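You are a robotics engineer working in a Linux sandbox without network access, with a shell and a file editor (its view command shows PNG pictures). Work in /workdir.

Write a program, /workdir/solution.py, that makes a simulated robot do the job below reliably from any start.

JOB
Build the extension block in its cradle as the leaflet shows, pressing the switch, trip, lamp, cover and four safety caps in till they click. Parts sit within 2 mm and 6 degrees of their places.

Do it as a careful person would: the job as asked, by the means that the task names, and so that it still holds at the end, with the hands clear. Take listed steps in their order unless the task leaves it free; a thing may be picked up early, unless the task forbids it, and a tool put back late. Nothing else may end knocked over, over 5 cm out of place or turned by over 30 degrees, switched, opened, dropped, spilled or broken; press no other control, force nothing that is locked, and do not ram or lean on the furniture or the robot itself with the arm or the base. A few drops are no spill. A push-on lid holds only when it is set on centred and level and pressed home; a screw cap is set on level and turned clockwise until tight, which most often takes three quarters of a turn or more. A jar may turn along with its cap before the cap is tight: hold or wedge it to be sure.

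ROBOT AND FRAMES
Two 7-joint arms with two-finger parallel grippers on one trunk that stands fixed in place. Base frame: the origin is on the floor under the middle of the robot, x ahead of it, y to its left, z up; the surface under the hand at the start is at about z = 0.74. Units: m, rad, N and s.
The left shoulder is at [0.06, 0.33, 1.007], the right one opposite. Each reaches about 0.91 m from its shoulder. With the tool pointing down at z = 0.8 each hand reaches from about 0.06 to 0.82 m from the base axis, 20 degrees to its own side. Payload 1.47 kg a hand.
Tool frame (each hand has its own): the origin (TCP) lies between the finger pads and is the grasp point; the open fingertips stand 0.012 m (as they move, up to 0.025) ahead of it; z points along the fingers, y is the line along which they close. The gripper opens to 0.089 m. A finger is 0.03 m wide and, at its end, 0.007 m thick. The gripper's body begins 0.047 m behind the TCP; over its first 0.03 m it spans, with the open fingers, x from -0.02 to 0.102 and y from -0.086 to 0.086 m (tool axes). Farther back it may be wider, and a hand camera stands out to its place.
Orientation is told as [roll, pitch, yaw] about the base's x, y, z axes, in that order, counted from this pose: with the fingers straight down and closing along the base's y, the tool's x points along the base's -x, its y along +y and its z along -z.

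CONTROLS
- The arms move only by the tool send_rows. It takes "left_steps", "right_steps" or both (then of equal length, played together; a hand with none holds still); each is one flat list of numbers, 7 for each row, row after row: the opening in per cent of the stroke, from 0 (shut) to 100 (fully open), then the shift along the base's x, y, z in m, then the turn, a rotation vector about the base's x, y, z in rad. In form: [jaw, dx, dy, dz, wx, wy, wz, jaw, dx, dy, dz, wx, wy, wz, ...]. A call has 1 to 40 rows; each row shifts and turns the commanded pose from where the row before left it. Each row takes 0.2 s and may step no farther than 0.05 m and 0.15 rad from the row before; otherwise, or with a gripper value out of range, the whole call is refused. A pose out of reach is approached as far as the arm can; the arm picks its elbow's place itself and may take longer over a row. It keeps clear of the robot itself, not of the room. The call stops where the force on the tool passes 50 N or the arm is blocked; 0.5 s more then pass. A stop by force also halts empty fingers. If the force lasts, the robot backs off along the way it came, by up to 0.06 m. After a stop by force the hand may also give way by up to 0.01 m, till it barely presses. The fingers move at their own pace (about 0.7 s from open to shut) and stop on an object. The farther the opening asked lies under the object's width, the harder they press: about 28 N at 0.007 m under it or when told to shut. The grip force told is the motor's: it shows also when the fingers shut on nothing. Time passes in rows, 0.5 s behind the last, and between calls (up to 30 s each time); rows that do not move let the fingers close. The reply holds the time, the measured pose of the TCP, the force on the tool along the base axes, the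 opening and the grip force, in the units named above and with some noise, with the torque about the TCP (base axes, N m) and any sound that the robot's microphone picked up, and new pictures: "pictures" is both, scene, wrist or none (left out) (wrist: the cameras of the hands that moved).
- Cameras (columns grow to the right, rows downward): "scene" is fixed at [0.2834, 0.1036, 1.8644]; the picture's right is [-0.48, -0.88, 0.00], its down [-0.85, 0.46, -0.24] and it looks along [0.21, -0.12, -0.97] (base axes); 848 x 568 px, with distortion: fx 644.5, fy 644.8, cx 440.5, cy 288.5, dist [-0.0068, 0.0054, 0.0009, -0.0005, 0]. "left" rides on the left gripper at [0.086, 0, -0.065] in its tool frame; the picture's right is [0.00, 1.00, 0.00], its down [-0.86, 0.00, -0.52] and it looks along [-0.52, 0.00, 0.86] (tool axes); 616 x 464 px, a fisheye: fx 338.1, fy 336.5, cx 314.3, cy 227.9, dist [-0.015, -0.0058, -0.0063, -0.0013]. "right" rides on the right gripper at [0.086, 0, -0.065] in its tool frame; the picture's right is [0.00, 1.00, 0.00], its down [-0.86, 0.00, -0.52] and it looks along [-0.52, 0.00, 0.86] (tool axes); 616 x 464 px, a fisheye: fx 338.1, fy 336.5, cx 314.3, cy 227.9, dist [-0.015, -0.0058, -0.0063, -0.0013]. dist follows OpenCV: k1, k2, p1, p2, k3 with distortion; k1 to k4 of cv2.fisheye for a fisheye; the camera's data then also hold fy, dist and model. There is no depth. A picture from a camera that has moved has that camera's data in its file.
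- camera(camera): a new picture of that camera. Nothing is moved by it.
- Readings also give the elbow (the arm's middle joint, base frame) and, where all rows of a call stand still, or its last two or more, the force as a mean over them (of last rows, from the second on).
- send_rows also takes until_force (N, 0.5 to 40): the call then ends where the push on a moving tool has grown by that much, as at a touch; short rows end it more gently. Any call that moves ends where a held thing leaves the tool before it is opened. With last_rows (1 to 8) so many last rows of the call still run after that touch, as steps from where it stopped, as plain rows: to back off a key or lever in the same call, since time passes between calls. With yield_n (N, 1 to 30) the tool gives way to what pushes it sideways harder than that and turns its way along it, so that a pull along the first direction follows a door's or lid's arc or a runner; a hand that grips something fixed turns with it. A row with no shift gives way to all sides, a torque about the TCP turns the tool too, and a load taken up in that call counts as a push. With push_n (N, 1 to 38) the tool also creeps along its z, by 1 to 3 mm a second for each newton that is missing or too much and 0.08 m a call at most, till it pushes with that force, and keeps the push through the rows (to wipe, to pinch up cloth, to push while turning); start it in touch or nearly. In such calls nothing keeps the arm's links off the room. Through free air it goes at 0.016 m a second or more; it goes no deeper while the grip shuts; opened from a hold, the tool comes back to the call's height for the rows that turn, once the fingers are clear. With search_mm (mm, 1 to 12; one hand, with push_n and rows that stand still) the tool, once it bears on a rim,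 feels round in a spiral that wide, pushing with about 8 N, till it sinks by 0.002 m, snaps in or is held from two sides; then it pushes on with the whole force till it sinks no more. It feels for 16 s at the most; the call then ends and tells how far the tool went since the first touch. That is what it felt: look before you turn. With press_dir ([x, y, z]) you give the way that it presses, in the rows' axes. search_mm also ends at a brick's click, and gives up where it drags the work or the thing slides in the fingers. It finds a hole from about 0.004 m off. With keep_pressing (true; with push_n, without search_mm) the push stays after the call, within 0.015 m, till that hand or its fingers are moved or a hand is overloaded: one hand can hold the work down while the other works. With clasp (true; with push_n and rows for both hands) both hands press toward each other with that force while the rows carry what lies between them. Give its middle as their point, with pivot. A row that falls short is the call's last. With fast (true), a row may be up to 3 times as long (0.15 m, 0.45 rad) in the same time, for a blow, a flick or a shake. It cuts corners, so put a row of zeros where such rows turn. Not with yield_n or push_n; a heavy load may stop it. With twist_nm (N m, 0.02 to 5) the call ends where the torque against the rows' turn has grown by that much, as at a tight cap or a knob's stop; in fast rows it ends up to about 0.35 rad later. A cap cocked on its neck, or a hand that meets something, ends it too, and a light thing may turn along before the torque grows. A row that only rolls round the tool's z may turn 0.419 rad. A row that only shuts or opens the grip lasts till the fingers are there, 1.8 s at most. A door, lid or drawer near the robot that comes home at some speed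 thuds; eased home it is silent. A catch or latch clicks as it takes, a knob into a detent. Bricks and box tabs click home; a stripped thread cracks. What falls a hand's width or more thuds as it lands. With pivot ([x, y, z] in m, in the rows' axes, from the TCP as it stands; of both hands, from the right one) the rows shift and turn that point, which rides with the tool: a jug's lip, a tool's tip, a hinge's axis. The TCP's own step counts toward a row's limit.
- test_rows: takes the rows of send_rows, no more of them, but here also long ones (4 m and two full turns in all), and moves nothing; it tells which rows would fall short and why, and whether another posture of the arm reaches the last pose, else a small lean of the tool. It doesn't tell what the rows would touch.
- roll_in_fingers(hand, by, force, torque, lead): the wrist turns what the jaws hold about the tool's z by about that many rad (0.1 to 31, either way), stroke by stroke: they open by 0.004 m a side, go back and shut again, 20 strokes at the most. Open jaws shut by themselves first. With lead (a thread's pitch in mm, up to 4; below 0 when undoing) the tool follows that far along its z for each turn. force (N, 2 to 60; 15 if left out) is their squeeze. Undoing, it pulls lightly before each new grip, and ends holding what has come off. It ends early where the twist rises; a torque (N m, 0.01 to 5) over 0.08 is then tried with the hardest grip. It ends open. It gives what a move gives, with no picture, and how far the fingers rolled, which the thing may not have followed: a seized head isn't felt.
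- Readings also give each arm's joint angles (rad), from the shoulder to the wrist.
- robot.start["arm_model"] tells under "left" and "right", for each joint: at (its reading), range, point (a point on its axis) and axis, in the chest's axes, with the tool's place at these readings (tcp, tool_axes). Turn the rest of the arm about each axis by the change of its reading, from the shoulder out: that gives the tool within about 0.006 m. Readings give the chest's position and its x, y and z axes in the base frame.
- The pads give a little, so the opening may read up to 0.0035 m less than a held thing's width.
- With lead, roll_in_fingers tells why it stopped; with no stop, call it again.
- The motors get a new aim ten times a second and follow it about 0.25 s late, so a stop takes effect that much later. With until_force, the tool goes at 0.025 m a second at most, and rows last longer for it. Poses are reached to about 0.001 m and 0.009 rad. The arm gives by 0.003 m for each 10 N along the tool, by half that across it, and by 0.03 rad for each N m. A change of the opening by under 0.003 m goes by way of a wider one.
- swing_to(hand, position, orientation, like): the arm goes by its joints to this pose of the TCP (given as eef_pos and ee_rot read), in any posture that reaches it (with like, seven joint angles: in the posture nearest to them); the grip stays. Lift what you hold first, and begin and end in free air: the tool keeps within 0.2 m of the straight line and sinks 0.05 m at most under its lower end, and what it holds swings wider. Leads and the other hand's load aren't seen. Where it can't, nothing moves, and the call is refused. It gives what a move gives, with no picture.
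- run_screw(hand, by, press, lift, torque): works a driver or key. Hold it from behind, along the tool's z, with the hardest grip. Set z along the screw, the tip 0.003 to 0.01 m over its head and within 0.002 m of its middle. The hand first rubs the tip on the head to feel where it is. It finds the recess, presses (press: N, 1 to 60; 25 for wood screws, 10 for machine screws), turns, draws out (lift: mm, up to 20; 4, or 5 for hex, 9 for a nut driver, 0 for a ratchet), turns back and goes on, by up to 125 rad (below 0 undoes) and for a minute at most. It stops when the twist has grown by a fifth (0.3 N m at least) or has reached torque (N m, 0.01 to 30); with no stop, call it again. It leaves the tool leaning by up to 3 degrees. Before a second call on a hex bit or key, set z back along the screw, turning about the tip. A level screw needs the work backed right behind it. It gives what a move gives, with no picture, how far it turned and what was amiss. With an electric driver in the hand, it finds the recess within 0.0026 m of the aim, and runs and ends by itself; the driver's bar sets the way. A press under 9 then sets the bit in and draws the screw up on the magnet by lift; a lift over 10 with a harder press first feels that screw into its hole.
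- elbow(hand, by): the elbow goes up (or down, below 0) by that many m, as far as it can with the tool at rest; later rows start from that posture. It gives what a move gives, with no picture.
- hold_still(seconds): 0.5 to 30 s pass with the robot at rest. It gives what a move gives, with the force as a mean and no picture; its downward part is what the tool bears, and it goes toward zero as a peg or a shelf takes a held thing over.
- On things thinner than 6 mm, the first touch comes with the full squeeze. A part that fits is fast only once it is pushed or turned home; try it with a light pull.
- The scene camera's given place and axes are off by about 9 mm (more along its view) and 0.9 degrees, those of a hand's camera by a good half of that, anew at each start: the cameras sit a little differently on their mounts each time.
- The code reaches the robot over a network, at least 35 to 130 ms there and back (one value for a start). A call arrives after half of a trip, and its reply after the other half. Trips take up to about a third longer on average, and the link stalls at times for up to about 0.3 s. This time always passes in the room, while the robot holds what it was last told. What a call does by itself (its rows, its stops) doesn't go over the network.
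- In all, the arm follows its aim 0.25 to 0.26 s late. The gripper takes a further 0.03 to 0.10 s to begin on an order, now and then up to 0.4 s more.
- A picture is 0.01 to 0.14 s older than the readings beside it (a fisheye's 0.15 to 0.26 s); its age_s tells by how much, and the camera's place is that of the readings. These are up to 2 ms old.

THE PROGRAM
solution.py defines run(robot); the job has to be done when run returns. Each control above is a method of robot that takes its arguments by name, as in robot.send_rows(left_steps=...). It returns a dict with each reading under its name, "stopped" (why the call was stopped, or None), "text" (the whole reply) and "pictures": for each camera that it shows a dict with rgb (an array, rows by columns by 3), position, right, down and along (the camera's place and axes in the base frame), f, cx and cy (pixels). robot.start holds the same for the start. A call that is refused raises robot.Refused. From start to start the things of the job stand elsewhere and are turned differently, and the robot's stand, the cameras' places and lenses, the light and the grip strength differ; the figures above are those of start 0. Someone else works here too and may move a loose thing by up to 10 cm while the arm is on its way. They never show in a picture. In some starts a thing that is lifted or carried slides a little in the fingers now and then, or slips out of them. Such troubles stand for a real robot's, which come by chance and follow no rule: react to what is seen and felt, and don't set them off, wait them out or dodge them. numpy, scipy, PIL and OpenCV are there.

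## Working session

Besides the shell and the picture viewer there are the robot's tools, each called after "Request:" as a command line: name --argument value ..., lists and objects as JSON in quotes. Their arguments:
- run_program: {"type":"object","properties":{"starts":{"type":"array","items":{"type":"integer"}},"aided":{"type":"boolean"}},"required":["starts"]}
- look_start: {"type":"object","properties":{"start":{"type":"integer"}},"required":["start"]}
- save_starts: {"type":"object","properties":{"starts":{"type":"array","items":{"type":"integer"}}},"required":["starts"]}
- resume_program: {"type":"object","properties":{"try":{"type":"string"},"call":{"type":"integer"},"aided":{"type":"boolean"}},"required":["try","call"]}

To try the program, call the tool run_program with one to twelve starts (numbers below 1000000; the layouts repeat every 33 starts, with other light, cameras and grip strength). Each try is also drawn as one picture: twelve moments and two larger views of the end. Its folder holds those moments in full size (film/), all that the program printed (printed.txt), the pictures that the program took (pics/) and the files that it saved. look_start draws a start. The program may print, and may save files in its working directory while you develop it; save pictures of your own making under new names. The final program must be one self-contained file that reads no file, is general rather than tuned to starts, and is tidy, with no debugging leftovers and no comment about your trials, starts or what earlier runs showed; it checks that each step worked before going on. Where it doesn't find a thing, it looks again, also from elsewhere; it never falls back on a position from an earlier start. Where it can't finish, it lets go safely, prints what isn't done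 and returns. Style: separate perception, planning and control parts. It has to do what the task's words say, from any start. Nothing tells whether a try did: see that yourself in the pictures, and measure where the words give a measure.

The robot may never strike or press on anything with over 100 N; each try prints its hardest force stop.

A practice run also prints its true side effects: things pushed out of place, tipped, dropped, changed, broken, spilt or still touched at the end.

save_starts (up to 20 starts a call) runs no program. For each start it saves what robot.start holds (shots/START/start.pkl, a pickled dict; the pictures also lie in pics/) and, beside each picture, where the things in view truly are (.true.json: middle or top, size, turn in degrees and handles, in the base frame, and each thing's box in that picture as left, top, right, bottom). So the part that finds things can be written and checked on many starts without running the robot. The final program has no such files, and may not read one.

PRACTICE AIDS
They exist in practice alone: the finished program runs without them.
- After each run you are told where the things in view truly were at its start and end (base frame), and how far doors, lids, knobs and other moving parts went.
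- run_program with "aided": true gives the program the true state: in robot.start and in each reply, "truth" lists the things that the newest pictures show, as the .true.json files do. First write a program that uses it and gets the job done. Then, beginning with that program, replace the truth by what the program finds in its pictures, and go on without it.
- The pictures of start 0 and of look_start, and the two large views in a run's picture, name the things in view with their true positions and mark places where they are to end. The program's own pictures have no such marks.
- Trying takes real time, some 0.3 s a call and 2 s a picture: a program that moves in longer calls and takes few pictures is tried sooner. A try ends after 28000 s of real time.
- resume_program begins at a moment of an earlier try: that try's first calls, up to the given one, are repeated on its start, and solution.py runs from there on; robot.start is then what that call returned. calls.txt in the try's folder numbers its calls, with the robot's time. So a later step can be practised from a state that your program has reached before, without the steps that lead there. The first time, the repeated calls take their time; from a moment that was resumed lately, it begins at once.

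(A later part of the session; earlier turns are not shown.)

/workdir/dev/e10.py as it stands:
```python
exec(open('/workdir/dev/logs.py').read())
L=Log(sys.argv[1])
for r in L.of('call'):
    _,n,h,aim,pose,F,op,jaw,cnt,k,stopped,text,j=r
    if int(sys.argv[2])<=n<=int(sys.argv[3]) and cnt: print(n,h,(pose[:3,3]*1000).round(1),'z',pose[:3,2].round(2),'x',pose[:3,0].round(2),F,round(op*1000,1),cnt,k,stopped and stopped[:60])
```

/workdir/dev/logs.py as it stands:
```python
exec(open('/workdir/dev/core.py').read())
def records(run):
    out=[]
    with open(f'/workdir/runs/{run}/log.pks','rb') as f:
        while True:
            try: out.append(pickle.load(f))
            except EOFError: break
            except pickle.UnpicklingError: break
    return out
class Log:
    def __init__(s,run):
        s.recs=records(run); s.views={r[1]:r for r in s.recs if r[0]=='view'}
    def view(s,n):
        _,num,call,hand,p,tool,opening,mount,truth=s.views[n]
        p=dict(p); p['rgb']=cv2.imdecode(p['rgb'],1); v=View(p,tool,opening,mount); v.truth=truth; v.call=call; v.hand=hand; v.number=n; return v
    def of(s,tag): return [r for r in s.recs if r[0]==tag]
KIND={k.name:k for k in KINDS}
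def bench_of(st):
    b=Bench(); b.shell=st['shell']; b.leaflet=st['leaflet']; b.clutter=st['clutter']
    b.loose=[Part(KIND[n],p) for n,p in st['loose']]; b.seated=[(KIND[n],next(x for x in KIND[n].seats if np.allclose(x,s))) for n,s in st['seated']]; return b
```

```bash
cd /workdir && for s in 30 63 96 162 195; do echo "## $s"; grep -v "heard\|unw\|swing_to None\|block" runs/038_start$s/trace.txt | sed -n '/== cord/,/== switch/p' | grep -v "== \|sink\|recheck" | cut -c1-140; done
```

```text
## 30
 108   233    ends [0.61, 0.29] z [0.9 0.4 0. ]
 108   233   seen [34, 35] [720.9 229.2 745.0] err[-0.1  0.2  1. ] tilt 88/90 f0.96 r0.89 s0.71
 108   233   plan 17.0 R t47 cy tip[-10, 0, 15] HANDOVER -> L t0 cy tip[12, 0, 13] SEAT
 112   248    ends [0.68, 0.38, 0.7] z [0.9 0.3 0. ]
 114   252   seized w21.9/21.6 miss [ 0.1  0.4 -0.4]
 120   264   held [37, 38] [ 1.2 -0.1  0.6] [-0.6  0.8 -0.2] f0.86 r0.88 s0.83 err[-0.5  0.1  0.7] tilt 64/65 prior err[-0.4 -0.8 -0.2] tilt
 122   268   seized w22.0/21.6 miss [ 0.5 -0.1  0. ]
 130   287   held [39] [-0.   0.1 -0.1] [-0.2  1.1  0.2] f0.84 r0.85 s0.80 err[-0.3 -0.3 -0.6] tilt 1/1 prior err[-0.2 -0.4 -0.6] tilt 0/1
 133   291   pushed True [-0.1 -0.2  0.1] F [-3.   2.4  8.3]
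 137   295    ends [0.48] z [-0.  0.  1.]
 137   295   seat [40] [ 0.2 -0.   0.1] 1.0 deg f0.48 r0.53 s0.80 true err[-0.5 -0.3 -0.2] tilt 0/0
## 63
 105   212    ends [0.89, 0.49] z [0.9 0.3 0. ]
 105   212   seen [34, 35] [720.7 228.7 744.3] err[-0.3 -0.3  0.3] tilt 90/90 f0.94 r0.84 s0.68
 105   212   plan 18.6 R t45 cy tip[-10, 0, 15] HANDOVER -> L t0 cy tip[12, 0, 13] SEAT
 109   228    ends [0.85, 0.5, 0.37] z [0.9 0.4 0. ]
 111   232   seized w21.9/21.6 miss [-0.3  0.9  0. ]
 115   248   SETBACK swing_to was refused: it found no way there; nothing moved
 115   248   SETBACK swing_to was refused: it found no way there; nothing moved
 115   248   SETBACK swing_to was refused: it found no way there; nothing moved
 116   250   SETBACK swing_to was refused: it found no way there; nothing moved
 116   250   SETBACK swing_to was refused: it found no way there; nothing moved
 116   250   SETBACK swing_to was refused: it found no way there; nothing moved
 117   251   SETBACK swing_to was refused: it found no way there; nothing moved
 117   251   SETBACK swing_to was refused: it found no way there; nothing moved
 117   251   SETBACK swing_to was refused: it found no way there; nothing moved
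 122   263   held [37, 38] [ 0.9 -0.3  0.8] [ 0.4 -0.   0.1] f0.55 r0.39 s0.81 err[-0.1  0.1  0. ] tilt 45/45 prior err[ 0.2 -0.7 -0.9] tilt
 124   266   seized w22.0/21.6 miss [-0.3  0.3 -0.2]
 131   284   held [39] [-0.3 -0.1 -0.2] [-0.1  1.3  0.1] f0.71 r0.40 s0.83 err[ 0.3  0.3 -0.5] tilt 1/1 prior err[ 0.4  0.6 -0.7] tilt 0/1
 134   288   pushed True [0.3 0.2 0.1] F [-2.7  0.6  7.9]
 138   292    ends [-0.05] z [ 0. -0.  1.]
 138   292   seat [40] [-0.   0.2  0.6] 0.2 deg f0.76 r0.58 s0.77 true err[-0.8  0.6 -0.2] tilt 0/0
## 96
 105   224    ends [0.89, 0.3] z [0.9 0.4 0. ]
 105   224   seen [34, 35] [721.0 229.2 744.4] err[-0.   0.2  0.4] tilt 90/90 f0.95 r0.82 s0.54
 105   224   plan 18.5 R t45 cy tip[10, 0, 15] HANDOVER -> L t0 cy tip[-12, 0, 13] SEAT
 109   241    ends [0.9, 0.29, 0.71] z [0.9 0.3 0. ]
 111   245   seized w22.2/21.6 miss [ 1.   0.2 -0. ]
 117   257   held [37, 38] [0.6 0.  0.3] [ 0.5  0.5 -0.4] f0.89 r0.84 s0.79 err[-0.1 -0.8  0.1] tilt 65/66 prior err[-0.2 -1.3 -0.4] tilt 65
 119   261   seized w21.9/21.6 miss [-0.9  0.1  0.4]
 127   280   held [39] [ 0.1 -0.1 -0.2] [ 0.3  1.6 -0.2] f0.75 r0.86 s0.74 err[ 0.5  0.4 -0.2] tilt 2/1 prior err[ 0.4  0.5 -0.4] tilt 0/1
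 136   292   pushed True [-0.9  0.4 -0.1] F [-2.9  1.3  8.2]
 140   296    ends [0.44] z [-0. -0.  1.]
 140   296   seat [40] [-0.4  0.3 -0.1] 1.0 deg f0.74 r0.67 s0.70 true err[-0.1 -0.7 -0. ] tilt 0/0
## 162
 106   230    ends [0.43, 0.31] z [ 0.9  0.4 -0. ]
 106   230   seen [34, 35] [721.1 229.2 745.3] err[0.1 0.2 1.3] tilt 92/90 f0.96 r0.88 s0.61
 106   230   plan 16.2 L t28 cy tip[-6, 0, 12] HANDOVER -> R t0 cy tip[12, 0, 13] SEAT
 109   240    ends [0.77, 0.44, 0.77] z [0.9 0.3 0. ]
 114   248   SETBACK the fingers did not get hold of the cord entry
 120   261    ends [0.36, 0.52] z [ 1.   0.2 -0. ]
 120   261    ends [0.32, 0.52] z [ 1.   0.2 -0. ]
 120   261   seen [37, 38] [723.9 234.8 744.3] err[-0.1 -1.2  0.3] tilt 90/90 f0.90 r0.82 s0.55
 120   261   plan 14.9 L t30 cz tip[7, 10, 9] HANDOVER -> R t0 cy tip[-12, 0, 12] SEAT
 124   277    ends [0.3, 0.49, 0.01] z [ 1.   0.2 -0. ]
 126   280   seized w18.0/17.4 miss [-0.2  1.7 -0. ]
 132   295   held [40, 41] [ 1.2 -0.   0.8] [ 0.4 -1.  -0.6] f0.49 r0.28 s0.67 err[ 0.6 -0.4 -0.8] tilt 24/26 prior err[-0.5  0.4 -0.4] tilt
 134   298   seized w22.0/21.6 miss [-0.7 -0.   0.3]
 139   312   held [42] [ 0.7 -0.   2.5] [-0.1 -1.1  0.1] f0.85 r0.64 s0.81 err[ 0.5 -0.1 -0.1] tilt 1/2 prior err[ 0.6 -0.8  2.4] tilt 0/2
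 142   317   pushed True [ 0.1 -0.1  0.2] F [-3.  -1.1  5.9]
 146   321    ends [-0.2] z [-0. -0.  1.]
 146   321   seat [43] [0.3 0.2 0.6] 0.4 deg f0.87 r0.64 s0.80 true err[ 0.2  0.5 -0.2] tilt 0/0
## 195
 105   231    ends [0.48, 0.44] z [0.9 0.3 0.1]
 105   231   seen [34, 35] [720.9 228.8 744.8] err[-0.1 -0.2  0.8] tilt 87/90 f0.96 r0.82 s0.65
 105   231   plan 18.6 R t48 cy tip[10, 0, 15] HANDOVER -> L t0 cy tip[-12, 0, 13] SEAT
 109   246    ends [0.43, 0.63, 0.61] z [ 0.9  0.3 -0.1]
 110   250    !! send_rows None ['right hand out of reach, approached as far as the arm can: row 9 (row 9: the arm is stretched; short by 0.
 111   251   SETBACK the fingers did not get hold of the cord entry
 117   267    ends [0.47, 0.52] z [0.9 0.4 0. ]
 117   267   seen [37, 38] [721.4 228.3 744.3] err[ 0.4 -0.7  0.3] tilt 90/90 f0.92 r0.85 s0.68
 117   267   plan 20.6 R t45 cy tip[-10, 0, 15] HANDOVER -> L t0 cy tip[12, 0, 13] SEAT
 121   282    ends [0.49, 0.53, 0.3] z [0.9 0.4 0. ]
 123   286   seized w22.0/21.6 miss [-0.6 -0.2 -0.2]
 129   302   held [40, 41] [-0.6 -0.1  1.2] [-0.2  0.5  0.2] f0.48 r0.45 s0.84 err[ 0.2  1.3 -0.9] tilt 44/45 prior err[ 0.3  0.1 -0.3] tilt
 131   306   seized w22.0/21.6 miss [-0.2 -0.2 -0.2]
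 139   325   held [42] [ 0.2 -0.1 -0.2] [ 0.2 -0.5 -0. ] f0.69 r0.41 s0.77 err[ 0.3  0.7 -0.3] tilt 0/0 prior err[ 0.4  0.4 -0.5] tilt 0/0
 142   330   pushed True [0.6 0.2 0.7] F [-2.2  2.   9. ]
 146   334    ends [-0.07] z [ 0. -0.  1.]
 146   334   seat [43] [0.2 0.1 0.7] 0.9 deg f0.67 r0.48 s0.71 true err[-0.7  0.7 -0.4] tilt 0/0
```

```bash
cd /workdir && cp -r src src_v8 && wc -l src/* && python dev/e10.py 038_start17 290 303
```

```text
   242 src/10_geometry.py
   122 src/20_models.py
   110 src/25_kinds.py
   186 src/30_view.py
   102 src/35_colour.py
   168 src/40_fit.py
   246 src/45_search.py
   101 src/50_arm.py
   144 src/55_bench.py
    79 src/60_grasps.py
   236 src/65_plans.py
    55 src/67_routes.py
   178 src/70_hand.py
   190 src/75_scout.py
   171 src/80_fitter.py
   134 src/90_job.py
  2464 total
290 0 [523.5 155.8 793.2] z [ 0.01 -0.01 -1.  ] x [1.   0.01 0.01] [ 0.4  0.2 -0.5] 12.8 1 {} None
291 0 [526.5 157.1 828.2] z [ 0.03 -0.01 -1.  ] x [1.   0.02 0.03] [ 0.3  0.1 -0.1] 12.8 3 {} None
292 0 [526.7 157.1 828.1] z [ 0.03 -0.01 -1.  ] x [1.   0.02 0.03] [-0.8  0.4  0.7] 12.8 2 {'pictures': 'wrist'} None
293 0 [577.3 331.1 824.6] z [-0.01 -0.01 -1.  ] x [-0.92 -0.39  0.01] [-0.2 -0.7 -1.1] 88.8 25 {} None
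294 0 [577.1 331.2 824.7] z [-0.01 -0.   -1.  ] x [-0.92 -0.39  0.01] [ 0.9  0.8 -0.5] 88.8 2 {'pictures': 'wrist'} None
295 0 [565.7 338.6 824.4] z [ 0.   -0.02 -1.  ] x [ 0.13 -0.99  0.02] [-0.4  0.2  0.2] 88.8 12 {} None
296 0 [565.2 338.4 824.4] z [-0.   -0.02 -1.  ] x [ 0.12 -0.99  0.02] [ 0.1 -0.5  1. ] 88.8 2 {'pictures': 'wrist'} None
297 0 [566.  326.9 823.8] z [-0.01 -0.01 -1.  ] x [-0.67 -0.75  0.01] [-0.5 -0.1 -0.4] 31.5 8 {} None
298 0 [566.  327.  823.8] z [-0.01 -0.01 -1.  ] x [-0.67 -0.75  0.01] [-0.2 -0.4 -0.8] 31.5 2 {'pictures': 'wrist'} None
299 0 [567.2 327.2 788.4] z [-0.01 -0.01 -1.  ] x [-0.67 -0.75  0.01] [ 0.5 -0.4 -0.9] 31.5 9 {'until_force': 5} None
300 0 [566.  327.  823.6] z [-0.01 -0.01 -1.  ] x [-0.66 -0.75  0.01] [-0.2  0.2  0.2] 31.5 4 {} None
301 0 [565.2 338.  824.5] z [ 0.   -0.01 -1.  ] x [ 0.13 -0.99  0.01] [-0.9 -0.7  0. ] 88.6 8 {} None
302 0 [565.2 338.  824.5] z [-0.   -0.01 -1.  ] x [ 0.12 -0.99  0.01] [-0.7  0.5 -0.1] 88.6 2 {'pictures': 'wrist'} None
303 0 [577.5 331.3 824.2] z [-0.01 -0.   -1.  ] x [-0.92 -0.38  0.01] [-0.8 -0.3 -0.7] 88.6 12 {} None
```

```bash
cd /workdir && cat src/70_hand.py
```

```text
# ======================================================================================
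# Control: the hands
# ======================================================================================

SHUT = 0.0015
MOST_ROWS = 40
OPEN_AIR = np.array([(0.5, 0.3, 0.94), (0.52, 0.3, 1.02), (0.43, 0.33, 0.92)])
ROW_GRAIN = np.repeat([1e-4, 1e-3], 3)  # rows are sent in steps that the robot takes without rounding


class Setback(Exception):
    """A step did not work out; the scene has to be looked at again."""


class Link:
    """The robot, with its hands, its latest readings and how many latches it has heard take and let go."""

    def __init__(self, robot):
        self.robot, self.readings = robot, robot.start
        self.hands = [Hand(self, index) for index in range(2)]
        self.clicks = self.pops = 0

    def call(self, control, **arguments):
        try:
            self.readings = getattr(self.robot, control)(**arguments)
        except self.robot.Refused as refusal:
            raise Setback(f"{control} was refused: {refusal}") from None
        if self.readings["stopped"]:
            for hand in self.hands:
                hand.aim = hand.pose
        sounds = str(self.readings.get("heard"))
        self.clicks += sounds.count("snap") + sounds.count("click")
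        self.pops += sounds.count("pop")
        return self.readings


class Hand:
    """Moves one tool and keeps track of the pose and opening that it was told, and of what it holds."""

    def __init__(self, link, index):
        self.link, self.index, self.side = link, index, ("left", "right")[index]
        self.arm = Arm(link.robot.start, self.side)
        self.mount = NOMINAL_MOUNT
        self.aim, self.jaw, self.load = self.pose, STROKE, None

    @property
    def pose(self):
        return tool_pose(self.link.readings, self.side)

    @property
    def joints(self):
        return np.array(self.link.readings[f"{self.side}_joint angles"])

    @property
    def opening(self):
        return self.link.readings[f"{self.side}_width"]

    @property
    def wound_up(self):
        """Whether the arm has drifted into a posture with little room left in its joints."""
        return np.abs(self.joints[[0, 2, 4]]).max() > 2

    def look(self):
        self.follow([self.aim] * 2, pictures="wrist")
        return View(self.link.readings["pictures"][self.side], self.pose, self.opening, self.mount)

    def set_jaw(self, opening):
        self.jaw = min(opening, STROKE)
        self.follow([self.aim])

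    def _rows(self, poses):
        """The argument that takes the tool through some poses, and the aims on the way."""
        rows, aims = [], [self.aim]
        for pose in poses:
            step = np.round(step_between(aims[-1], pose) / ROW_GRAIN) * ROW_GRAIN
            rows += [100 * self.jaw / STROKE, *step.tolist()]
            aims.append(nudged(aims[-1], step))
        return {f"{self.side}_steps": rows}, aims

    def can_follow(self, poses):
        rows = self._rows(poses[::-math.ceil(len(poses) / MOST_ROWS)][::-1])[0]
        return "short" not in self.link.robot.test_rows(**rows)["text"]

    def follow(self, poses, **options):
        """Sends the tool through the poses, a row each. Tells whether it came to the last."""
        for first in range(0, len(poses), MOST_ROWS):
            rows, aims = self._rows(poses[first:first + MOST_ROWS])
            reply = self.link.call("send_rows", **rows, **options)
            arrived = not reply["stopped"] and "out of reach" not in reply["text"]
            self.aim = aims[-1] if arrived else self.pose
            if "row's line" in str(reply["stopped"]):
                way = [pose for start, end in itertools.pairwise(aims) for pose in line(start, end, ROW_GRAIN[0])]
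                self.aim = way[np.argmin(norm(np.array(way)[:, :3, 3] - self.aim[:3, 3]))]
            if self.load and self.opening < SHUT:
                raise Setback(f"the {self.load.kind.name} slipped out of the fingers")
            if not arrived:
                return False
        return True

    def glide(self, goal, step=0.025, **options):
        """A straight move, by at most `step` a row."""
        return self.follow(line(self.aim, goal, step), **options)

    def swing(self, posture):
        """Goes into a posture by the joints. Tells whether the robot found a way."""
        goal = self.arm.forward(posture)[0]
        angles = Rotation.from_matrix(goal[:3, :3] @ TOOL_DOWN).as_euler("xyz")
        try:
            reply = self.link.call("swing_to", hand=self.side, position=goal[:3, 3].tolist(),
                                   orientation=angles.tolist(), like=posture.tolist())
        except Setback:
            return False
        self.aim = self.pose if reply["stopped"] else goal
        return not reply["stopped"]


class Mover:
    """Takes a hand across the bench while the other one waits at its side."""

    def __init__(self, hands, bench, planner):
        self.hands, self.bench, self.planner = hands, bench, planner

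    def parking(self, hand):
        return pose_of(attitude(1.2 * hand.arm.outward), (0.33, 0.5 * hand.arm.outward, 0.97))

    def parked(self, hand):
        return norm(hand.aim[:3, 3] - self.parking(hand)[:3, 3]) < 0.02

    def park(self, hand):
        if not self.parked(hand):
            self.travel(hand, self.parking(hand), alone=False)

    def travel(self, hand, goal, jaw=None, alone=True):
        if not self.reach(hand, goal, jaw, alone):
            self.planner.failures.append((hand.index, goal))
            raise Setback(f"the {hand.side} arm found no way to its goal")

    def reach(self, hand, goal, jaw=None, alone=True):
        """Goes to a pose and sets the jaws on the way. Tells whether it got there."""
        if alone:
            self.park(self.hands[1 - hand.index])
        if not hand.wound_up and self._go(hand, goal, jaw) and not hand.wound_up:
            return True
        self._unwind(hand)
        return self._go(hand, goal, jaw)

    def _unwind(self, hand):
        """Swings the arm into an easy posture in open air: at once, with the tool turned down first, or in stages."""
        places, rotation = OPEN_AIR * (1, hand.arm.outward, 1), hand.aim[:3, :3]
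        postures = [hand.arm.posture(pose_of(attitude(np.pi), place)) for place in places]
        for place in places:
            if not self._go(hand, pose_of(rotation, place)):
                hand.glide(shifted(hand.aim, Z * max(0, place[2] - hand.aim[2, 3])))
            if any(map(hand.swing, postures)):
                return
            rotation = shortest_turn(rotation[:, 2], -Z) @ rotation
        way = np.linspace(hand.joints, postures[1], 17)
        tools = np.array([hand.arm.forward(posture)[0] for posture in way])
        if self._obstacles(hand).lift(tools, hand_cloud(hand.opening, hand.load), aside=40, above=60).max() < 0:
            for posture in way[4::4]:
                hand.swing(posture)

    def _obstacles(self, hand):
        other = self.hands[1 - hand.index]
        return self.bench.relief(also=gripper(other.aim, other.opening))

    def _go(self, hand, goal, jaw=None):
        jaw = hand.jaw if jaw is None else jaw
        cloud = np.vstack([hand_cloud(hand.opening, hand.load), hand_cloud(max(jaw, hand.opening * bool(hand.load)))])
        for rise, onward in routes(hand.arm, hand.joints, hand.aim, goal, cloud, self._obstacles(hand)):
            if hand.can_follow(rise + onward):
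                if not hand.follow(rise):
                    break
                hand.jaw = jaw
                return hand.follow(onward)
        return False
```

```bash
cd /workdir && cat src/80_fitter.py src/90_job.py
```

```text
# ======================================================================================
# Control: taking parts up, handing them over, and putting them in
# ======================================================================================

GIVE = 0.0005  # metres that the aim has to go on for each newton of push
PROBES = [0, *(0.0012 * way for way in (X, -X, Y, -Y)), *(0.0015 * (s * X + t * Y) for s in BOTH for t in BOTH)]


class Fitter:
    """Carries out plans."""

    def __init__(self, hands, bench, planner, mover, scout):
        self.hands, self.bench, self.planner, self.mover, self.scout = hands, bench, planner, mover, scout
        self.link = hands[0].link
        self.meddled = False  # whether a part has been over the block and did not end in its seat

    def carry_out(self, part, plan, finder):
        """Moves a part as planned. Tells whether a click was heard as it went in."""
        hand, place = self.hands[plan.place.hand], inverse(self.bench.shell) @ plan.place.pose
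        self._pick(part, plan.pick, finder)
        if plan.handover:
            self._hand_over(*plan.handover)
        self.meddled, clicks = plan.seats, self.link.clicks
        if not plan.seats:
            self._lower(hand, self._hover(hand, place))
        elif not any(self._insert(hand, self._hover(hand, place), probes) for probes in (PROBES[:5], PROBES)):
            self._fail(hand, plan.place.tool, f"the {part.kind.name} did not go into its seat")
        self._let_go(hand, part)
        self.meddled = False
        return self.link.clicks > clicks

    def _fail(self, hand, tool, reason):
        self.planner.failures.append((hand.index, tool))
        raise Setback(reason)

    def _pick(self, part, stance, finder):
        hand = self.hands[stance.hand]
        self.mover.travel(hand, backed(stance.tool, STANDOFF), stance.width + self.planner.spare(part, stance))
        correction = self.scout.recheck(part, hand, finder)
        step, across = step_between(stance.tool, correction @ stance.tool), stance.tool[:3, 0]
        step[3:] -= across * (step[3:] @ across)  # the pads square up a sideways lean by themselves
        self._seize(hand, part.kind, stance, nudged(stance.tool, step))
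        self.bench.lose(part)

    def _seize(self, hand, kind, stance, tool):
        """Comes in along the fingers, feels for the ground under a flat part, shuts, and checks the width held."""
        opening, standoff = hand.jaw, backed(tool, STANDOFF)
        hand.follow([*line(hand.aim, standoff, 0.005), *line(standoff, tool, 0.005)], until_force=5)
        if norm(step_between(hand.pose, tool)[:3]) < 0.003:
            if apply(tool, hand_cloud(stance.width))[:, 2].min() < ground_level(self.bench.shell, tool[:3, 3]) + 0.003:
                hand.glide(shifted(hand.aim, -0.005 * Z), 0.001, until_force=2.5)
            hand.set_jaw(0)
            if hand.opening > SHUT and abs(hand.opening - stance.width) < 0.0032:
                miss = apply(inverse(hand.pose), tool[:3, 3])
                hand.load = Part(kind, shifted(inverse(stance.tool) @ stance.pose, miss * (1, 0, 1)))
                return
            hand.set_jaw(opening)
        hand.glide(standoff, 0.01)
        self._fail(hand, tool, f"the fingers did not get hold of the {kind.name}")

    def _hand_over(self, giving, taking):
        giver, taker = self.hands[giving.hand], self.hands[taking.hand]
        self.mover.travel(giver, giving.tool)
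        self.mover.travel(taker, backed(taking.tool, WITHDRAWAL), taking.width + 2 * LEAST_SPARE, alone=False)
        try:
            taker.glide(backed(taking.tool, STANDOFF))
            self.scout.check_load(giver, taker)
            grasp = inverse(taking.pose) @ taking.tool
            pair = Grasps([(inverse(giver.load.pose), giving.width, 0), (grasp, taking.width, 0)])
            if pair.gaps([0], [1])[0] < 0.001:
                raise Setback(f"the {giver.load.kind.name} has slid too far to be handed over")
            self._seize(taker, giver.load.kind, taking, giver.pose @ giver.load.pose @ grasp)
            giver.load = None
            giver.set_jaw(giving.width + 2 * LEAST_SPARE)
        finally:
            empty = taker if giver.load else giver
            empty.glide(backed(empty.aim, WITHDRAWAL), 0.02)
            self.mover.park(empty)

    def _hover(self, hand, place):
        """Brings a part over a place in the shell's frame and trues it up. Gives the tool's pose for that place."""
        relief, tool = self.bench.relief(), self.bench.shell @ place @ inverse(hand.load.pose)
        lift = max(0.022, relief.lift(tool[None], hand_cloud(hand.opening, hand.load), aside=8, above=8)[0])
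        if norm(hand.aim[:3, 3] - tool[:3, 3]) > lift:
            self.mover.travel(hand, shifted(tool, lift * Z))
        else:
            hand.glide(shifted(tool, lift * Z), 0.01)
        slid = self.scout.check_load(hand)
        tool = self.bench.shell @ place @ inverse(hand.load.pose)
        if slid and np.isinf(self.bench.relief().crowding(tool[None], np.array([hand.opening]))[0]):
            raise Setback(f"the {hand.load.kind.name} has slid too far in the fingers")
        hand.glide(shifted(tool, lift * Z), 0.005)
        return tool

    def _sink(self, hand, tool, force, step):
        """Goes straight down until it pushes with about that force. Gives the height left to the tool's goal."""
        bottom = min(tool[2, 3], hand.aim[2, 3]) - force * GIVE
        hand.glide(shifted(hand.aim, Z * (bottom - hand.aim[2, 3])), step, until_force=force)
        return hand.pose[2, 3] - tool[2, 3]

    def _lower(self, hand, tool, slack=0.005):
        if self._sink(hand, tool, 3, 0.004) > slack:
            self._fail(hand, tool, f"something is in the way of the {hand.load.kind.name}")

    def _insert(self, hand, tool, probes):
        """Pushes a part home; where it catches, it is lifted and tried a little aside. Tells whether it went in."""
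        kind, clicks = hand.load.kind, self.link.clicks
        for probe in probes:
            if probe is not PROBES[0]:
                lifted = shifted(hand.aim, 0.004 * Z)
                hand.follow([lifted, shifted(tool, probe + Z * (lifted[2, 3] - tool[2, 3]))])
            if self._sink(hand, tool, 5, 0.004) < 0.003 or self._sink(hand, tool, 10, 0.002) < 0.003:
                for force in (8, 14, 19) if kind.clicks else (8,):
                    if force == 8 or self.link.clicks == clicks:
                        hand.glide(shifted(hand.aim, Z * (hand.pose[2, 3] - force * GIVE - hand.aim[2, 3])), 0.002)
            if hand.pose[2, 3] - tool[2, 3] < 0.002 or self.link.clicks > clicks:
                return True
        hand.glide(shifted(hand.aim, Z * max(0.004, tool[2, 3] + 0.018 - hand.aim[2, 3])), 0.01)
        return False

    def _let_go(self, hand, part):
        """Takes the push off, opens a little and draws back."""
        hand.glide(hand.pose, 0.01)
        part.pose, hand.load = hand.pose @ hand.load.pose, None
        self.bench.loose.append(part)
        hand.set_jaw(hand.opening + LEAST_SPARE)
        hand.glide(backed(hand.aim, STANDOFF), 0.012)

    def press(self, kind, seat):
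        """Presses with shut fingers on a part that lies in its seat. Tells whether that made a click."""
        clicks = self.link.clicks
        for point in apply(self.bench.shell @ seat, kind.press_points):
            stance = self.planner.pressing(point)
            if stance:
                hand, tool = self.hands[stance.hand], shifted(stance.tool, -PRESS_GAP * Z)
                self.mover.travel(hand, shifted(tool, 0.015 * Z), 0)
                self._sink(hand, tool, 16 if kind.clicks else 6, 0.002)
                hand.glide(shifted(tool, 0.03 * Z), 0.01)
        return self.link.clicks > clicks

    def drag(self, part, start, end):
        """Presses lightly on a part with shut fingers and draws it along."""
        hand, shift = self.hands[start.hand], end.tool[:3, 3] - start.tool[:3, 3]
        self.planner.failures.append((hand.index, start.tool))
        self.mover.travel(hand, shifted(start.tool, 0.02 * Z), 0)
        if self._sink(hand, shifted(start.tool, -0.002 * Z), 3, 0.002) < 0.004:
            hand.glide(shifted(hand.aim, shift), 0.004, push_n=4, press_dir=[0, 0, -1])
            part.pose = shifted(part.pose, DRAG_SHARE * shift)
        hand.aim = shifted(hand.aim, Z * (hand.pose[2, 3] - hand.aim[2, 3]))
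        hand.glide(shifted(hand.aim, 0.03 * Z), 0.01)

    def empty_hands(self):
        """Lays down on the mat whatever a hand still holds, even if it has slid and touches the mat early."""
        for hand in self.hands:
            if hand.load and hand.opening < SHUT:
                self.bench.last_seen[hand.load.kind] = np.r_[hand.pose[:2, 3], TABLE_TOP]
                hand.load = None
            if hand.load:
                stance = self.planner.release(hand.index, hand.load, hand.opening)
                if stance is None:
                    raise Setback(f"there is no place to lay down the {hand.load.kind.name}")
                self._lower(hand, self._hover(hand, inverse(self.bench.shell) @ stance.pose), slack=0.015)
                self._let_go(hand, Part(hand.load.kind, stance.pose))

    def put_down(self, hand):
        """The last resort: lowers what a hand holds until it touches what is under it, and lets go there."""
        if hand.load:
            self._sink(hand, pose_of(position=TABLE_TOP * Z), 3, 0.005)
            self._let_go(hand, Part(hand.load.kind, hand.pose))


# ======================================================================================
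# The job
# ======================================================================================

ATTEMPTS = 20


class Job:
    """Puts the parts in, in the leaflet's order."""

    def __init__(self, robot):
        self.link = Link(robot)
        self.hands, self.bench = self.link.hands, Bench()
        self.planner = Planner(self.bench, [hand.arm for hand in self.hands])
        self.mover = Mover(self.hands, self.bench, self.planner)
        self.scout = Scout(self.hands, self.bench, self.mover)
        self.fitter = Fitter(self.hands, self.bench, self.planner, self.mover, self.scout)
        self.pressed, self.audit_due = [], False

    def remaining(self):
        return [(kind, seat) for kind in KINDS for seat in kind.seats
                if not any(seat is taken for _, taken in self.bench.seated)]

    def unlatched(self):
        """How many of the seated parts with a latch have not been heard to click, or have let go since."""
        return max(0, sum(kind.clicks for kind, _ in self.bench.seated) - (self.link.clicks - self.link.pops))

    def work(self):
        self.persist(self.scout.survey)
        while self.remaining():
            self.audit_due |= self.remaining()[0][0] is COVER_KIND
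            self.persist(self.advance)

    def persist(self, step):
        """Repeats a step until it is done; after a setback the hands are emptied and the looks come from elsewhere."""
        for _ in range(ATTEMPTS):
            try:
                self.fitter.empty_hands()
                if step() is not False:
                    self.scout.heading = 0.4
                    return
            except (Setback, ValueError) as setback:  # a fit to pictures that show nothing ends in a ValueError
                print(f"Trying again: {setback}.")
                self.scout.heading += 1.3
                self.audit_due |= self.fitter.meddled
        raise Setback("too many attempts at one step")

    def advance(self):
        """Takes the part that is due one move nearer to its seat. Tells whether it is home."""
        if not self.remaining():
            return True
        bench, (kind, seat) = self.bench, self.remaining()[0]
        for _ in range(2):
            if kind in bench.missing():
                self.scout.search(kind)
        if self.audit_due and not bench.on_block() and not self.audit():
            return False
        goal = bench.shell @ seat
        part = max((each for each in bench.loose if each.kind is kind), default=None,
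                   key=lambda each: (kind.overlaps(goal, each.pose), each in bench.on_block(), each.centre[1]))
        if part is None:
            raise Setback(f"no {kind.name} was found")
        finder = self.scout.inspect(part)
        distance, angle = kind.offset(part.pose, goal)
        if distance < 0.004 and angle < 0.2 and not any(seat is other for other in self.pressed):
            self.pressed.append(seat)
            return self.accept(part, seat, self.fitter.press(kind, seat))
        drag = self.planner.dragging(part)
        if drag:
            self.fitter.drag(part, *drag)
            return False
        plan = self.planner.plan(part, seat)
        if plan is None:
            self.make_room(part, seat)
            return False
        clicked = self.fitter.carry_out(part, plan, finder)
        return plan.seats and self.accept(part, seat, clicked or kind.clicks and self.fitter.press(kind, seat))

    def accept(self, part, seat, clicked):
        """A part is done once it has clicked or is seen in its seat; latches that are not home get pressed again."""
        self.bench.seat(part, seat)
        if not (self.scout.check_seat(part.kind, seat) or clicked):
            self.bench.unseat(part.kind, seat)
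            raise Setback(f"the {part.kind.name} is not seen in its seat")
        for kind, taken in 2 * self.bench.seated:
            if kind.clicks and self.unlatched():
                self.fitter.press(kind, taken)
        return True

    def audit(self):
        """Tells whether all that was put in is still in place; what is not has to be done again."""
        upset = [entry for entry in self.scout.audit() if not self.scout.check_seat(*entry)]
        for kind, seat in upset:
            self.bench.unseat(kind, seat)
        self.audit_due = self.fitter.meddled = False
        return not upset

    def make_room(self, part, seat):
        """Takes away the nearest of the parts that block a part or its seat."""
        bench = self.bench
        own = np.vstack([apply(pose, part.kind.shape.cloud[::10]) for pose in (part.pose, bench.shell @ seat)])
        gaps = {other: other.kind.shape.distance(apply(inverse(other.pose), own)).min() for other in bench.loose}
        near = sorted((other for other in gaps if other is not part and gaps[other] < 0.06), key=gaps.get)
        for other in near if self.planner.plan(part, seat, without=near) else ():
            if self.planner.clearing(other):
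                finder = self.scout.inspect(other)
                plan = self.planner.clearing(other)
                if plan:
                    self.fitter.carry_out(other, plan, finder)
                    return
        raise Setback(f"no way was found to take up the {part.kind.name} and put it in")

    def leave(self):
        """Lets go of everything and takes both hands out of the way."""
        steps = [functools.partial(step, hand)
                 for hand in self.hands for step in (self.fitter.put_down, self.mover.park)]
        for step in (self.fitter.empty_hands, *steps):
            for _ in range(3):
                try:
                    step()
                    break
                except (Setback, ValueError) as setback:
                    print(f"While leaving: {setback}.")


def run(robot):
    job = Job(robot)
    try:
        job.work()
    except Setback as setback:
        print(f"Giving up: {setback}.")
    job.leave()
    undone = [kind.name for kind, _ in job.remaining()] + ["a latch that was not heard to click"] * job.unlatched()
    print(f"Not done: {', '.join(undone)}." if undone else "The extension block is built.")
```

```bash
cd /workdir && cat dev/trace.py dev/e10.py dev/logs.py; grep -n "swing\|unwind" runs/038_start17/trace.txt | head; grep -n "swing" runs/038_start17/calls.txt; grep -n "STANDOFF =" src/*
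```

```text
# ---- development hooks
import pickle as _pk, time as _tm, traceback as _tb, zlib as _zl
np.set_printoptions(precision=1, suppress=True, linewidth=200)
_LOG = open('trace.txt', 'w', buffering=1); _PIC = open('log.pks', 'wb'); _S = {'n': 0, 'pic': 0, 'tag': ''}
_KEY = {'contact rail':'rail','terminal block':'terminal','cord entry':'entry','switch':'switch','trip':'trip','lamp':'lamp','outlet insert':'insert','cover':'cover','safety cap':'cap'}
def _say(*a): print('%4d %5.0f' % (_S['n'], _S.get('clock', 0)), *a, file=_LOG)
def _dump(*a): _pk.dump(a, _PIC); _PIC.flush()
def _true(kind, pose):
    c = kind.centre(pose); ts = [t for t in _S.get('truth') or [] if _KEY[kind.name] in t['name']]
    if not ts: return ''
    t = min(ts, key=lambda t: norm(c - t['centre']))
    return 'err%s tilt %.0f/%d' % ((c - t['centre']) * 1000, np.degrees(np.arccos(np.clip(pose[2, 2], -1, 1))), t['tilt'])
def _q(s): return 'f%.2f r%.2f s%.2f' % (s.fill, s.rim, s.sharp)
def _v(a): return '[' + ' '.join('%.1f' % x for x in a) + ']'
def _wrap(cls, name, after=None, before=None):
    old = getattr(cls, name)
    def new(self, *a, **k):
        if before: before(self, *a, **k)
        r = old(self, *a, **k)
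        if after: after(r, self, *a, **k)
        return r
    setattr(cls, name, new)
def _called(r, self, control, **k):
    _S['n'] += 1; _S['clock'] = r['clock']
    if r.get('truth'): _S['truth'] = r['truth']
    if r.get('heard'): _say('   heard', r['heard'])
    if r['stopped'] and 'until_force' in k and 'changed by as much' not in r['stopped'] and 'touch' not in r['stopped']: _say('   ?', r['stopped'][:110])
    if r['stopped'] and 'until_force' not in k or 'out of reach' in r['text'] or control != 'send_rows':
        _say('   !!', control, r['stopped'], [l for l in r['text'].split('\n') if not l.startswith(('left_', 'right_', 'clock', 'chest', 'truth'))][:4])
_wrap(Link, 'call', _called)
def _looked(v, hand):
    _S['pic'] += 1; v.number = _S['pic']; p = dict(hand.link.readings['pictures'][hand.side]); p['rgb'] = cv2.imencode('.png', v.rgb)[1]
    _dump('view', v.number, _S['n'], hand.index, p, v.tool, v.opening, hand.mount, hand.link.readings.get('truth'))
_wrap(Hand, 'look', _looked)
def _state(b): return dict(shell=b.shell, leaflet=b.leaflet, loose=[(p.kind.name, p.pose) for p in b.loose], seated=[(k.name, s) for k, s in b.seated], clutter=b.clutter)
def _surveyed(r, sc):
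    _say('survey', len(sc.bench.loose), 'missing', [k.name for k in sc.bench.missing()], 'shell', sc.bench.shell[:3, 3] * 1000, 'clutter', len(sc.bench.clutter), 'cpu %.0f' % _tm.process_time())
    _dump('survey', _state(sc.bench), [h.mount for h in sc.hands])
_wrap(Scout, 'survey', _surveyed)
_wrap(Scout, '_calibrate', lambda r, sc, hand, shell: _say('cal', hand.side, r[:3, 3] * 1000, 'from', shell[:3, 3] * 1000))
_wrap(Scout, 'search', lambda r, sc, kind: _say('  found', kind.name, [(p.centre * 1000) for p in sc.bench.loose if p.kind is kind]), lambda sc, kind: _say('  search', kind.name))
def _nums(f): return [s.view.number for s in f.sights]
def _ident(r, f, part, radius):
    _say('  seen', _nums(f), *((_v(r.centre * 1000), _true(part.kind, r.pose), _q(r)) if r else [None])); _dump('identify', _nums(f), part.kind.name, part.pose, r and r.pose, _state(_S['job'].bench))
_wrap(Finder, 'identify', _ident)
_wrap(Job, 'advance', None, lambda j: (_S.update(job=j), [_say('==', kind.name, seat[:2, 3] * 1000, 'cpu %.0f' % _tm.process_time()) for kind, seat in j.remaining()[:1]]))
def _desc(s):
    g = inverse(s.pose) @ s.tool
    return '%s t%.0f c%s tip%s' % ('LR'[s.hand], np.degrees(np.arccos(np.clip(-s.tool[2, 2], -1, 1))), 'xyz'[np.argmax(abs(g[:3, 1]))], (apply(g, Z * fingertip_lead(s.width)) * 1000).round().astype(int).tolist())
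def _planned(p, pl, part, *a, **k):
    _say('  plan', p and '%.1f %s %s-> %s %s' % (p.cost, _desc(p.pick), 'HANDOVER ' if p.handover else '', _desc(p.place), 'SEAT' if p.seats else 'mat%s' % (p.place.pose[:2, 3] * 1000)))
_wrap(Planner, 'plan', _planned); _wrap(Planner, 'clearing', _planned)
_wrap(Planner, 'dragging', lambda r, pl, part: r and _say('  drag', 'LR'[r[0].hand], r[0].tool[:3, 3] * 1000, 'by', (r[1].tool[:3, 3] - r[0].tool[:3, 3]) * 1000))
_wrap(Scout, 'recheck', lambda r, sc, part, hand, f: _say('  recheck', (part.centre - apply(inverse(r), part.centre)) * 1000, _true(part.kind, part.pose)))
_wrap(Fitter, '_seize', lambda r, ft, hand, kind, st, tool: _say('  seized w%.1f/%.1f' % (hand.opening * 1000, st.width * 1000), 'miss', apply(inverse(hand.pose), tool[:3, 3]) * 1000))
def _held(r, f, kind, pose, tool):
    d = step_between(*[inverse(tool) @ p @ pose_of(position=kind.shape.middle) for p in (pose, r.pose)])
    _say('  held', _nums(f), d[:3] * 1000, np.degrees(d[3:]), _q(r), _true(kind, r.pose), 'prior', _true(kind, pose)); _dump('held', _nums(f), kind.name, pose, tool, r.pose, _state(_S['job'].bench))
_wrap(Finder, 'find_held', _held)
def _force(h): return np.array(h.link.readings[h.side + '_wrist_force'])
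_wrap(Fitter, '_sink', lambda r, ft, hand, tool, force, step: _say('  sink', force, 'left %.1f' % (r * 1000), (hand.pose[:2, 3] - tool[:2, 3]) * 1000))
_wrap(Fitter, '_insert', lambda r, ft, hand, tool, probes: _say('  pushed', r, (hand.pose[:3, 3] - tool[:3, 3]) * 1000, 'F', _force(hand)))
def _seated(r, f, kind, pose, sur):
    d, a = kind.offset(r.pose, pose)
    _say('  seat', _nums(f), (r.centre - kind.centre(pose)) * 1000, '%.1f deg' % np.degrees(a), _q(r), 'true', _true(kind, pose)); _dump('seat', _nums(f), kind.name, pose, r.pose, _state(_S['job'].bench))
_wrap(Finder, 'find_seated', _seated)
_wrap(Fitter, 'press', lambda r, ft, k, s: _say('  pressed', k.name, r))
_wrap(Finder, 'follow', lambda r, f, shape, pose, sur: _say('  block', _nums(f), (r[0][:2, 3] - pose[:2, 3]) * 1000, 'yaw %.1f n %.0f share %.2f' % (turn_between(pose, r[0])[2] * 1000, r[1], r[2])))
_wrap(Scout, 'audit', lambda r, sc: _say('  audit', [k.name for k, _ in r]))
def _followed(r, h, poses, **k):
    d = step_between(h.aim, h.pose); _dump('call', _S['n'], h.index, h.aim, h.pose, _force(h), h.opening, h.jaw, len(poses), k, h.link.readings['stopped'], h.link.readings['text'] if not r else None, h.joints)
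_wrap(Hand, 'follow', _followed)
_wrap(Mover, '_unwind', lambda r, m, h: _say('  unwound', h.side, h.joints), lambda m, h: _say('  unwind', h.side, h.joints))
_old_init = Setback.__init__
def _init(self, *a): _old_init(self, *a); _say('  SETBACK', *a)
Setback.__init__ = _init
_run = run
def run(robot):
    try: _run(robot)
    except Exception: _say(_tb.format_exc()); raise
    finally: _say('END cpu %.0f' % _tm.process_time(), 'rss', __import__('resource').getrusage(0).ru_maxrss // 1024)
exec(open('/workdir/dev/logs.py').read())
L=Log(sys.argv[1])
for r in L.of('call'):
    _,n,h,aim,pose,F,op,jaw,cnt,k,stopped,text,j=r
    if int(sys.argv[2])<=n<=int(sys.argv[3]) and cnt: print(n,h,(pose[:3,3]*1000).round(1),'z',pose[:3,2].round(2),'x',pose[:3,0].round(2),F,round(op*1000,1),cnt,k,stopped and stopped[:60])
exec(open('/workdir/dev/core.py').read())
def records(run):
    out=[]
    with open(f'/workdir/runs/{run}/log.pks','rb') as f:
        while True:
            try: out.append(pickle.load(f))
            except EOFError: break
            except pickle.UnpicklingError: break
    return out
class Log:
    def __init__(s,run):
        s.recs=records(run); s.views={r[1]:r for r in s.recs if r[0]=='view'}
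    def view(s,n):
        _,num,call,hand,p,tool,opening,mount,truth=s.views[n]
        p=dict(p); p['rgb']=cv2.imdecode(p['rgb'],1); v=View(p,tool,opening,mount); v.truth=truth; v.call=call; v.hand=hand; v.number=n; return v
    def of(s,tag): return [r for r in s.recs if r[0]==tag]
KIND={k.name:k for k in KINDS}
def bench_of(st):
    b=Bench(); b.shell=st['shell']; b.leaflet=st['leaflet']; b.clutter=st['clutter']
    b.loose=[Part(KIND[n],p) for n,p in st['loose']]; b.seated=[(KIND[n],next(x for x in KIND[n].seats if np.allclose(x,s))) for n,s in st['seated']]; return b
1:   2     5   unwind left [ 2.  -0.7 -1.9  1.8 -0.4  1.6 -2.4]
2:   4    10    !! swing_to None []
9:  42   108   unwind right [ 2.2  0.6 -2.8  2.5  0.2  1.2 -2.7]
10:  44   114    !! swing_to None []
12:  46   122   unwind left [ 2.3 -0.9 -1.6  2.2 -1.1  1.2 -2. ]
13:  49   140    !! swing_to None []
66: 174   437   unwind right [-2.3  1.2  2.2  2.4 -0.9  1.6 -1.7]
67: 176   442    !! swing_to None []
76: 188   468   unwind left [-2.6 -1.2  2.4  0.8  0.7  1.3 -3. ]
77: 191   477    !! swing_to None []
7:7 9.9 s swing_to
68:68 113.6 s swing_to
76:76 140.5 s swing_to
240:240 442.2 s swing_to
259:259 477.3 s swing_to
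337:337 633.7 s swing_to
src/60_grasps.py:6:STANDOFF = 0.035
```

```bash
cd /workdir && grep -n "" runs/038_start17/trace.txt | sed -n '1,400p' | awk '/switch/{f=1} f' | head -40 | cut -c1-220
```

```text
138: 292   691 == switch [-87.   0.] cpu 53
139: 296   703   seen [70, 71] [563.0 326.1 765.1] err[-0.   0.1  0.1] tilt 0/0 f0.74 r0.94 s0.60
140: 296   703   plan 0.9 L t0 cx tip[0, 0, 15] -> L t0 cx tip[0, 0, 15] SEAT
141: 298   708   recheck [ 0.3 -0.1  0. ] err[ 0.3 -0.   0.1] tilt 0/0
142: 300   712   SETBACK the fingers did not get hold of the switch
143: 300   712 == switch [-87.   0.] cpu 55
144: 304   720   seen [73, 74] [563.1 326.1 765.1] err[0.1 0.1 0.1] tilt 0/0 f0.74 r0.94 s0.63
145: 304   720   plan 0.9 L t0 cx tip[0, 0, 15] -> L t0 cx tip[0, 0, 15] SEAT
146: 306   729   recheck [-0.1 -0.1  0. ] err[0.  0.1 0.1] tilt 0/0
147: 308   733   SETBACK the fingers did not get hold of the switch
148: 308   733 == switch [-87.   0.] cpu 57
149: 312   741   seen [76, 77] [562.8 326.3 765.0] err[-0.2  0.3  0. ] tilt 0/0 f0.79 r0.93 s0.67
150: 312   741   plan 2.0 L t0 cy tip[12, 0, 15] -> L t0 cy tip[12, 0, 15] SEAT
151: 314   745   recheck [ 0.1 -0.  -0. ] err[-0.2  0.3 -0. ] tilt 0/0
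152: 316   749   SETBACK the fingers did not get hold of the switch
153: 316   749 == switch [-87.   0.] cpu 58
154: 320   759   seen [79, 80] [563.0 325.8 765.1] err[-0.  -0.2  0.1] tilt 0/0 f0.74 r0.93 s0.68
155: 320   759   plan 2.0 L t0 cy tip[12, 0, 15] -> L t0 cy tip[12, 0, 15] SEAT
156: 322   762   recheck [ 0.   0.1 -0. ] err[-0.  -0.2  0.1] tilt 0/0
157: 324   766   SETBACK the fingers did not get hold of the switch
158: 324   766 == switch [-87.   0.] cpu 60
159: 328   773   seen [82, 83] [563.1 325.9 765.1] err[ 0.1 -0.1  0.1] tilt 0/0 f0.81 r0.88 s0.69
160: 328   773   plan 2.9 L t15 cy tip[-7, 0, 19] -> L t15 cy tip[-7, 0, 19] SEAT
161: 330   779   recheck [0.1 0.1 0. ] err[0.1 0.  0.1] tilt 0/0
162: 332   782   SETBACK the fingers did not get hold of the switch
163: 332   782 == switch [-87.   0.] cpu 61
164: 336   791   seen [85, 86] [563.1 325.7 765.1] err[ 0.1 -0.3  0.1] tilt 0/0 f0.74 r0.85 s0.73
165: 336   791   plan 2.9 L t15 cy tip[7, 0, 19] -> L t15 cy tip[7, 0, 19] SEAT
166: 338   801   recheck [ 0.   0.1 -0. ] err[ 0.1 -0.2  0. ] tilt 0/0
167: 340   805   SETBACK the fingers did not get hold of the switch
168: 340   805 == switch [-87.   0.] cpu 63
169: 344   818   seen [88, 89] [563.1 326.1 765.0] err[0.1 0.1 0. ] tilt 0/0 f0.75 r0.93 s0.65
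170: 344   818   plan 2.9 L t0 cx tip[0, 0, 15] -> L t0 cx tip[0, 0, 15] SEAT
171: 346   822   recheck [ 0.  0. -0.] err[0.1 0.2 0. ] tilt 0/0
172: 348   826   SETBACK the fingers did not get hold of the switch
173: 348   826 == switch [-87.   0.] cpu 65
174: 352   836   seen [91, 92] [562.9 326.2 765.0] err[-0.1  0.2  0. ] tilt 0/0 f0.80 r0.93 s0.69
175: 352   836   plan 2.9 L t0 cx tip[0, 0, 15] -> L t0 cx tip[0, 0, 15] SEAT
176: 354   843   recheck [ 0.  -0.1  0. ] err[-0.1  0.1  0.1] tilt 0/0
177: 356   846   SETBACK the fingers did not get hold of the switch
```

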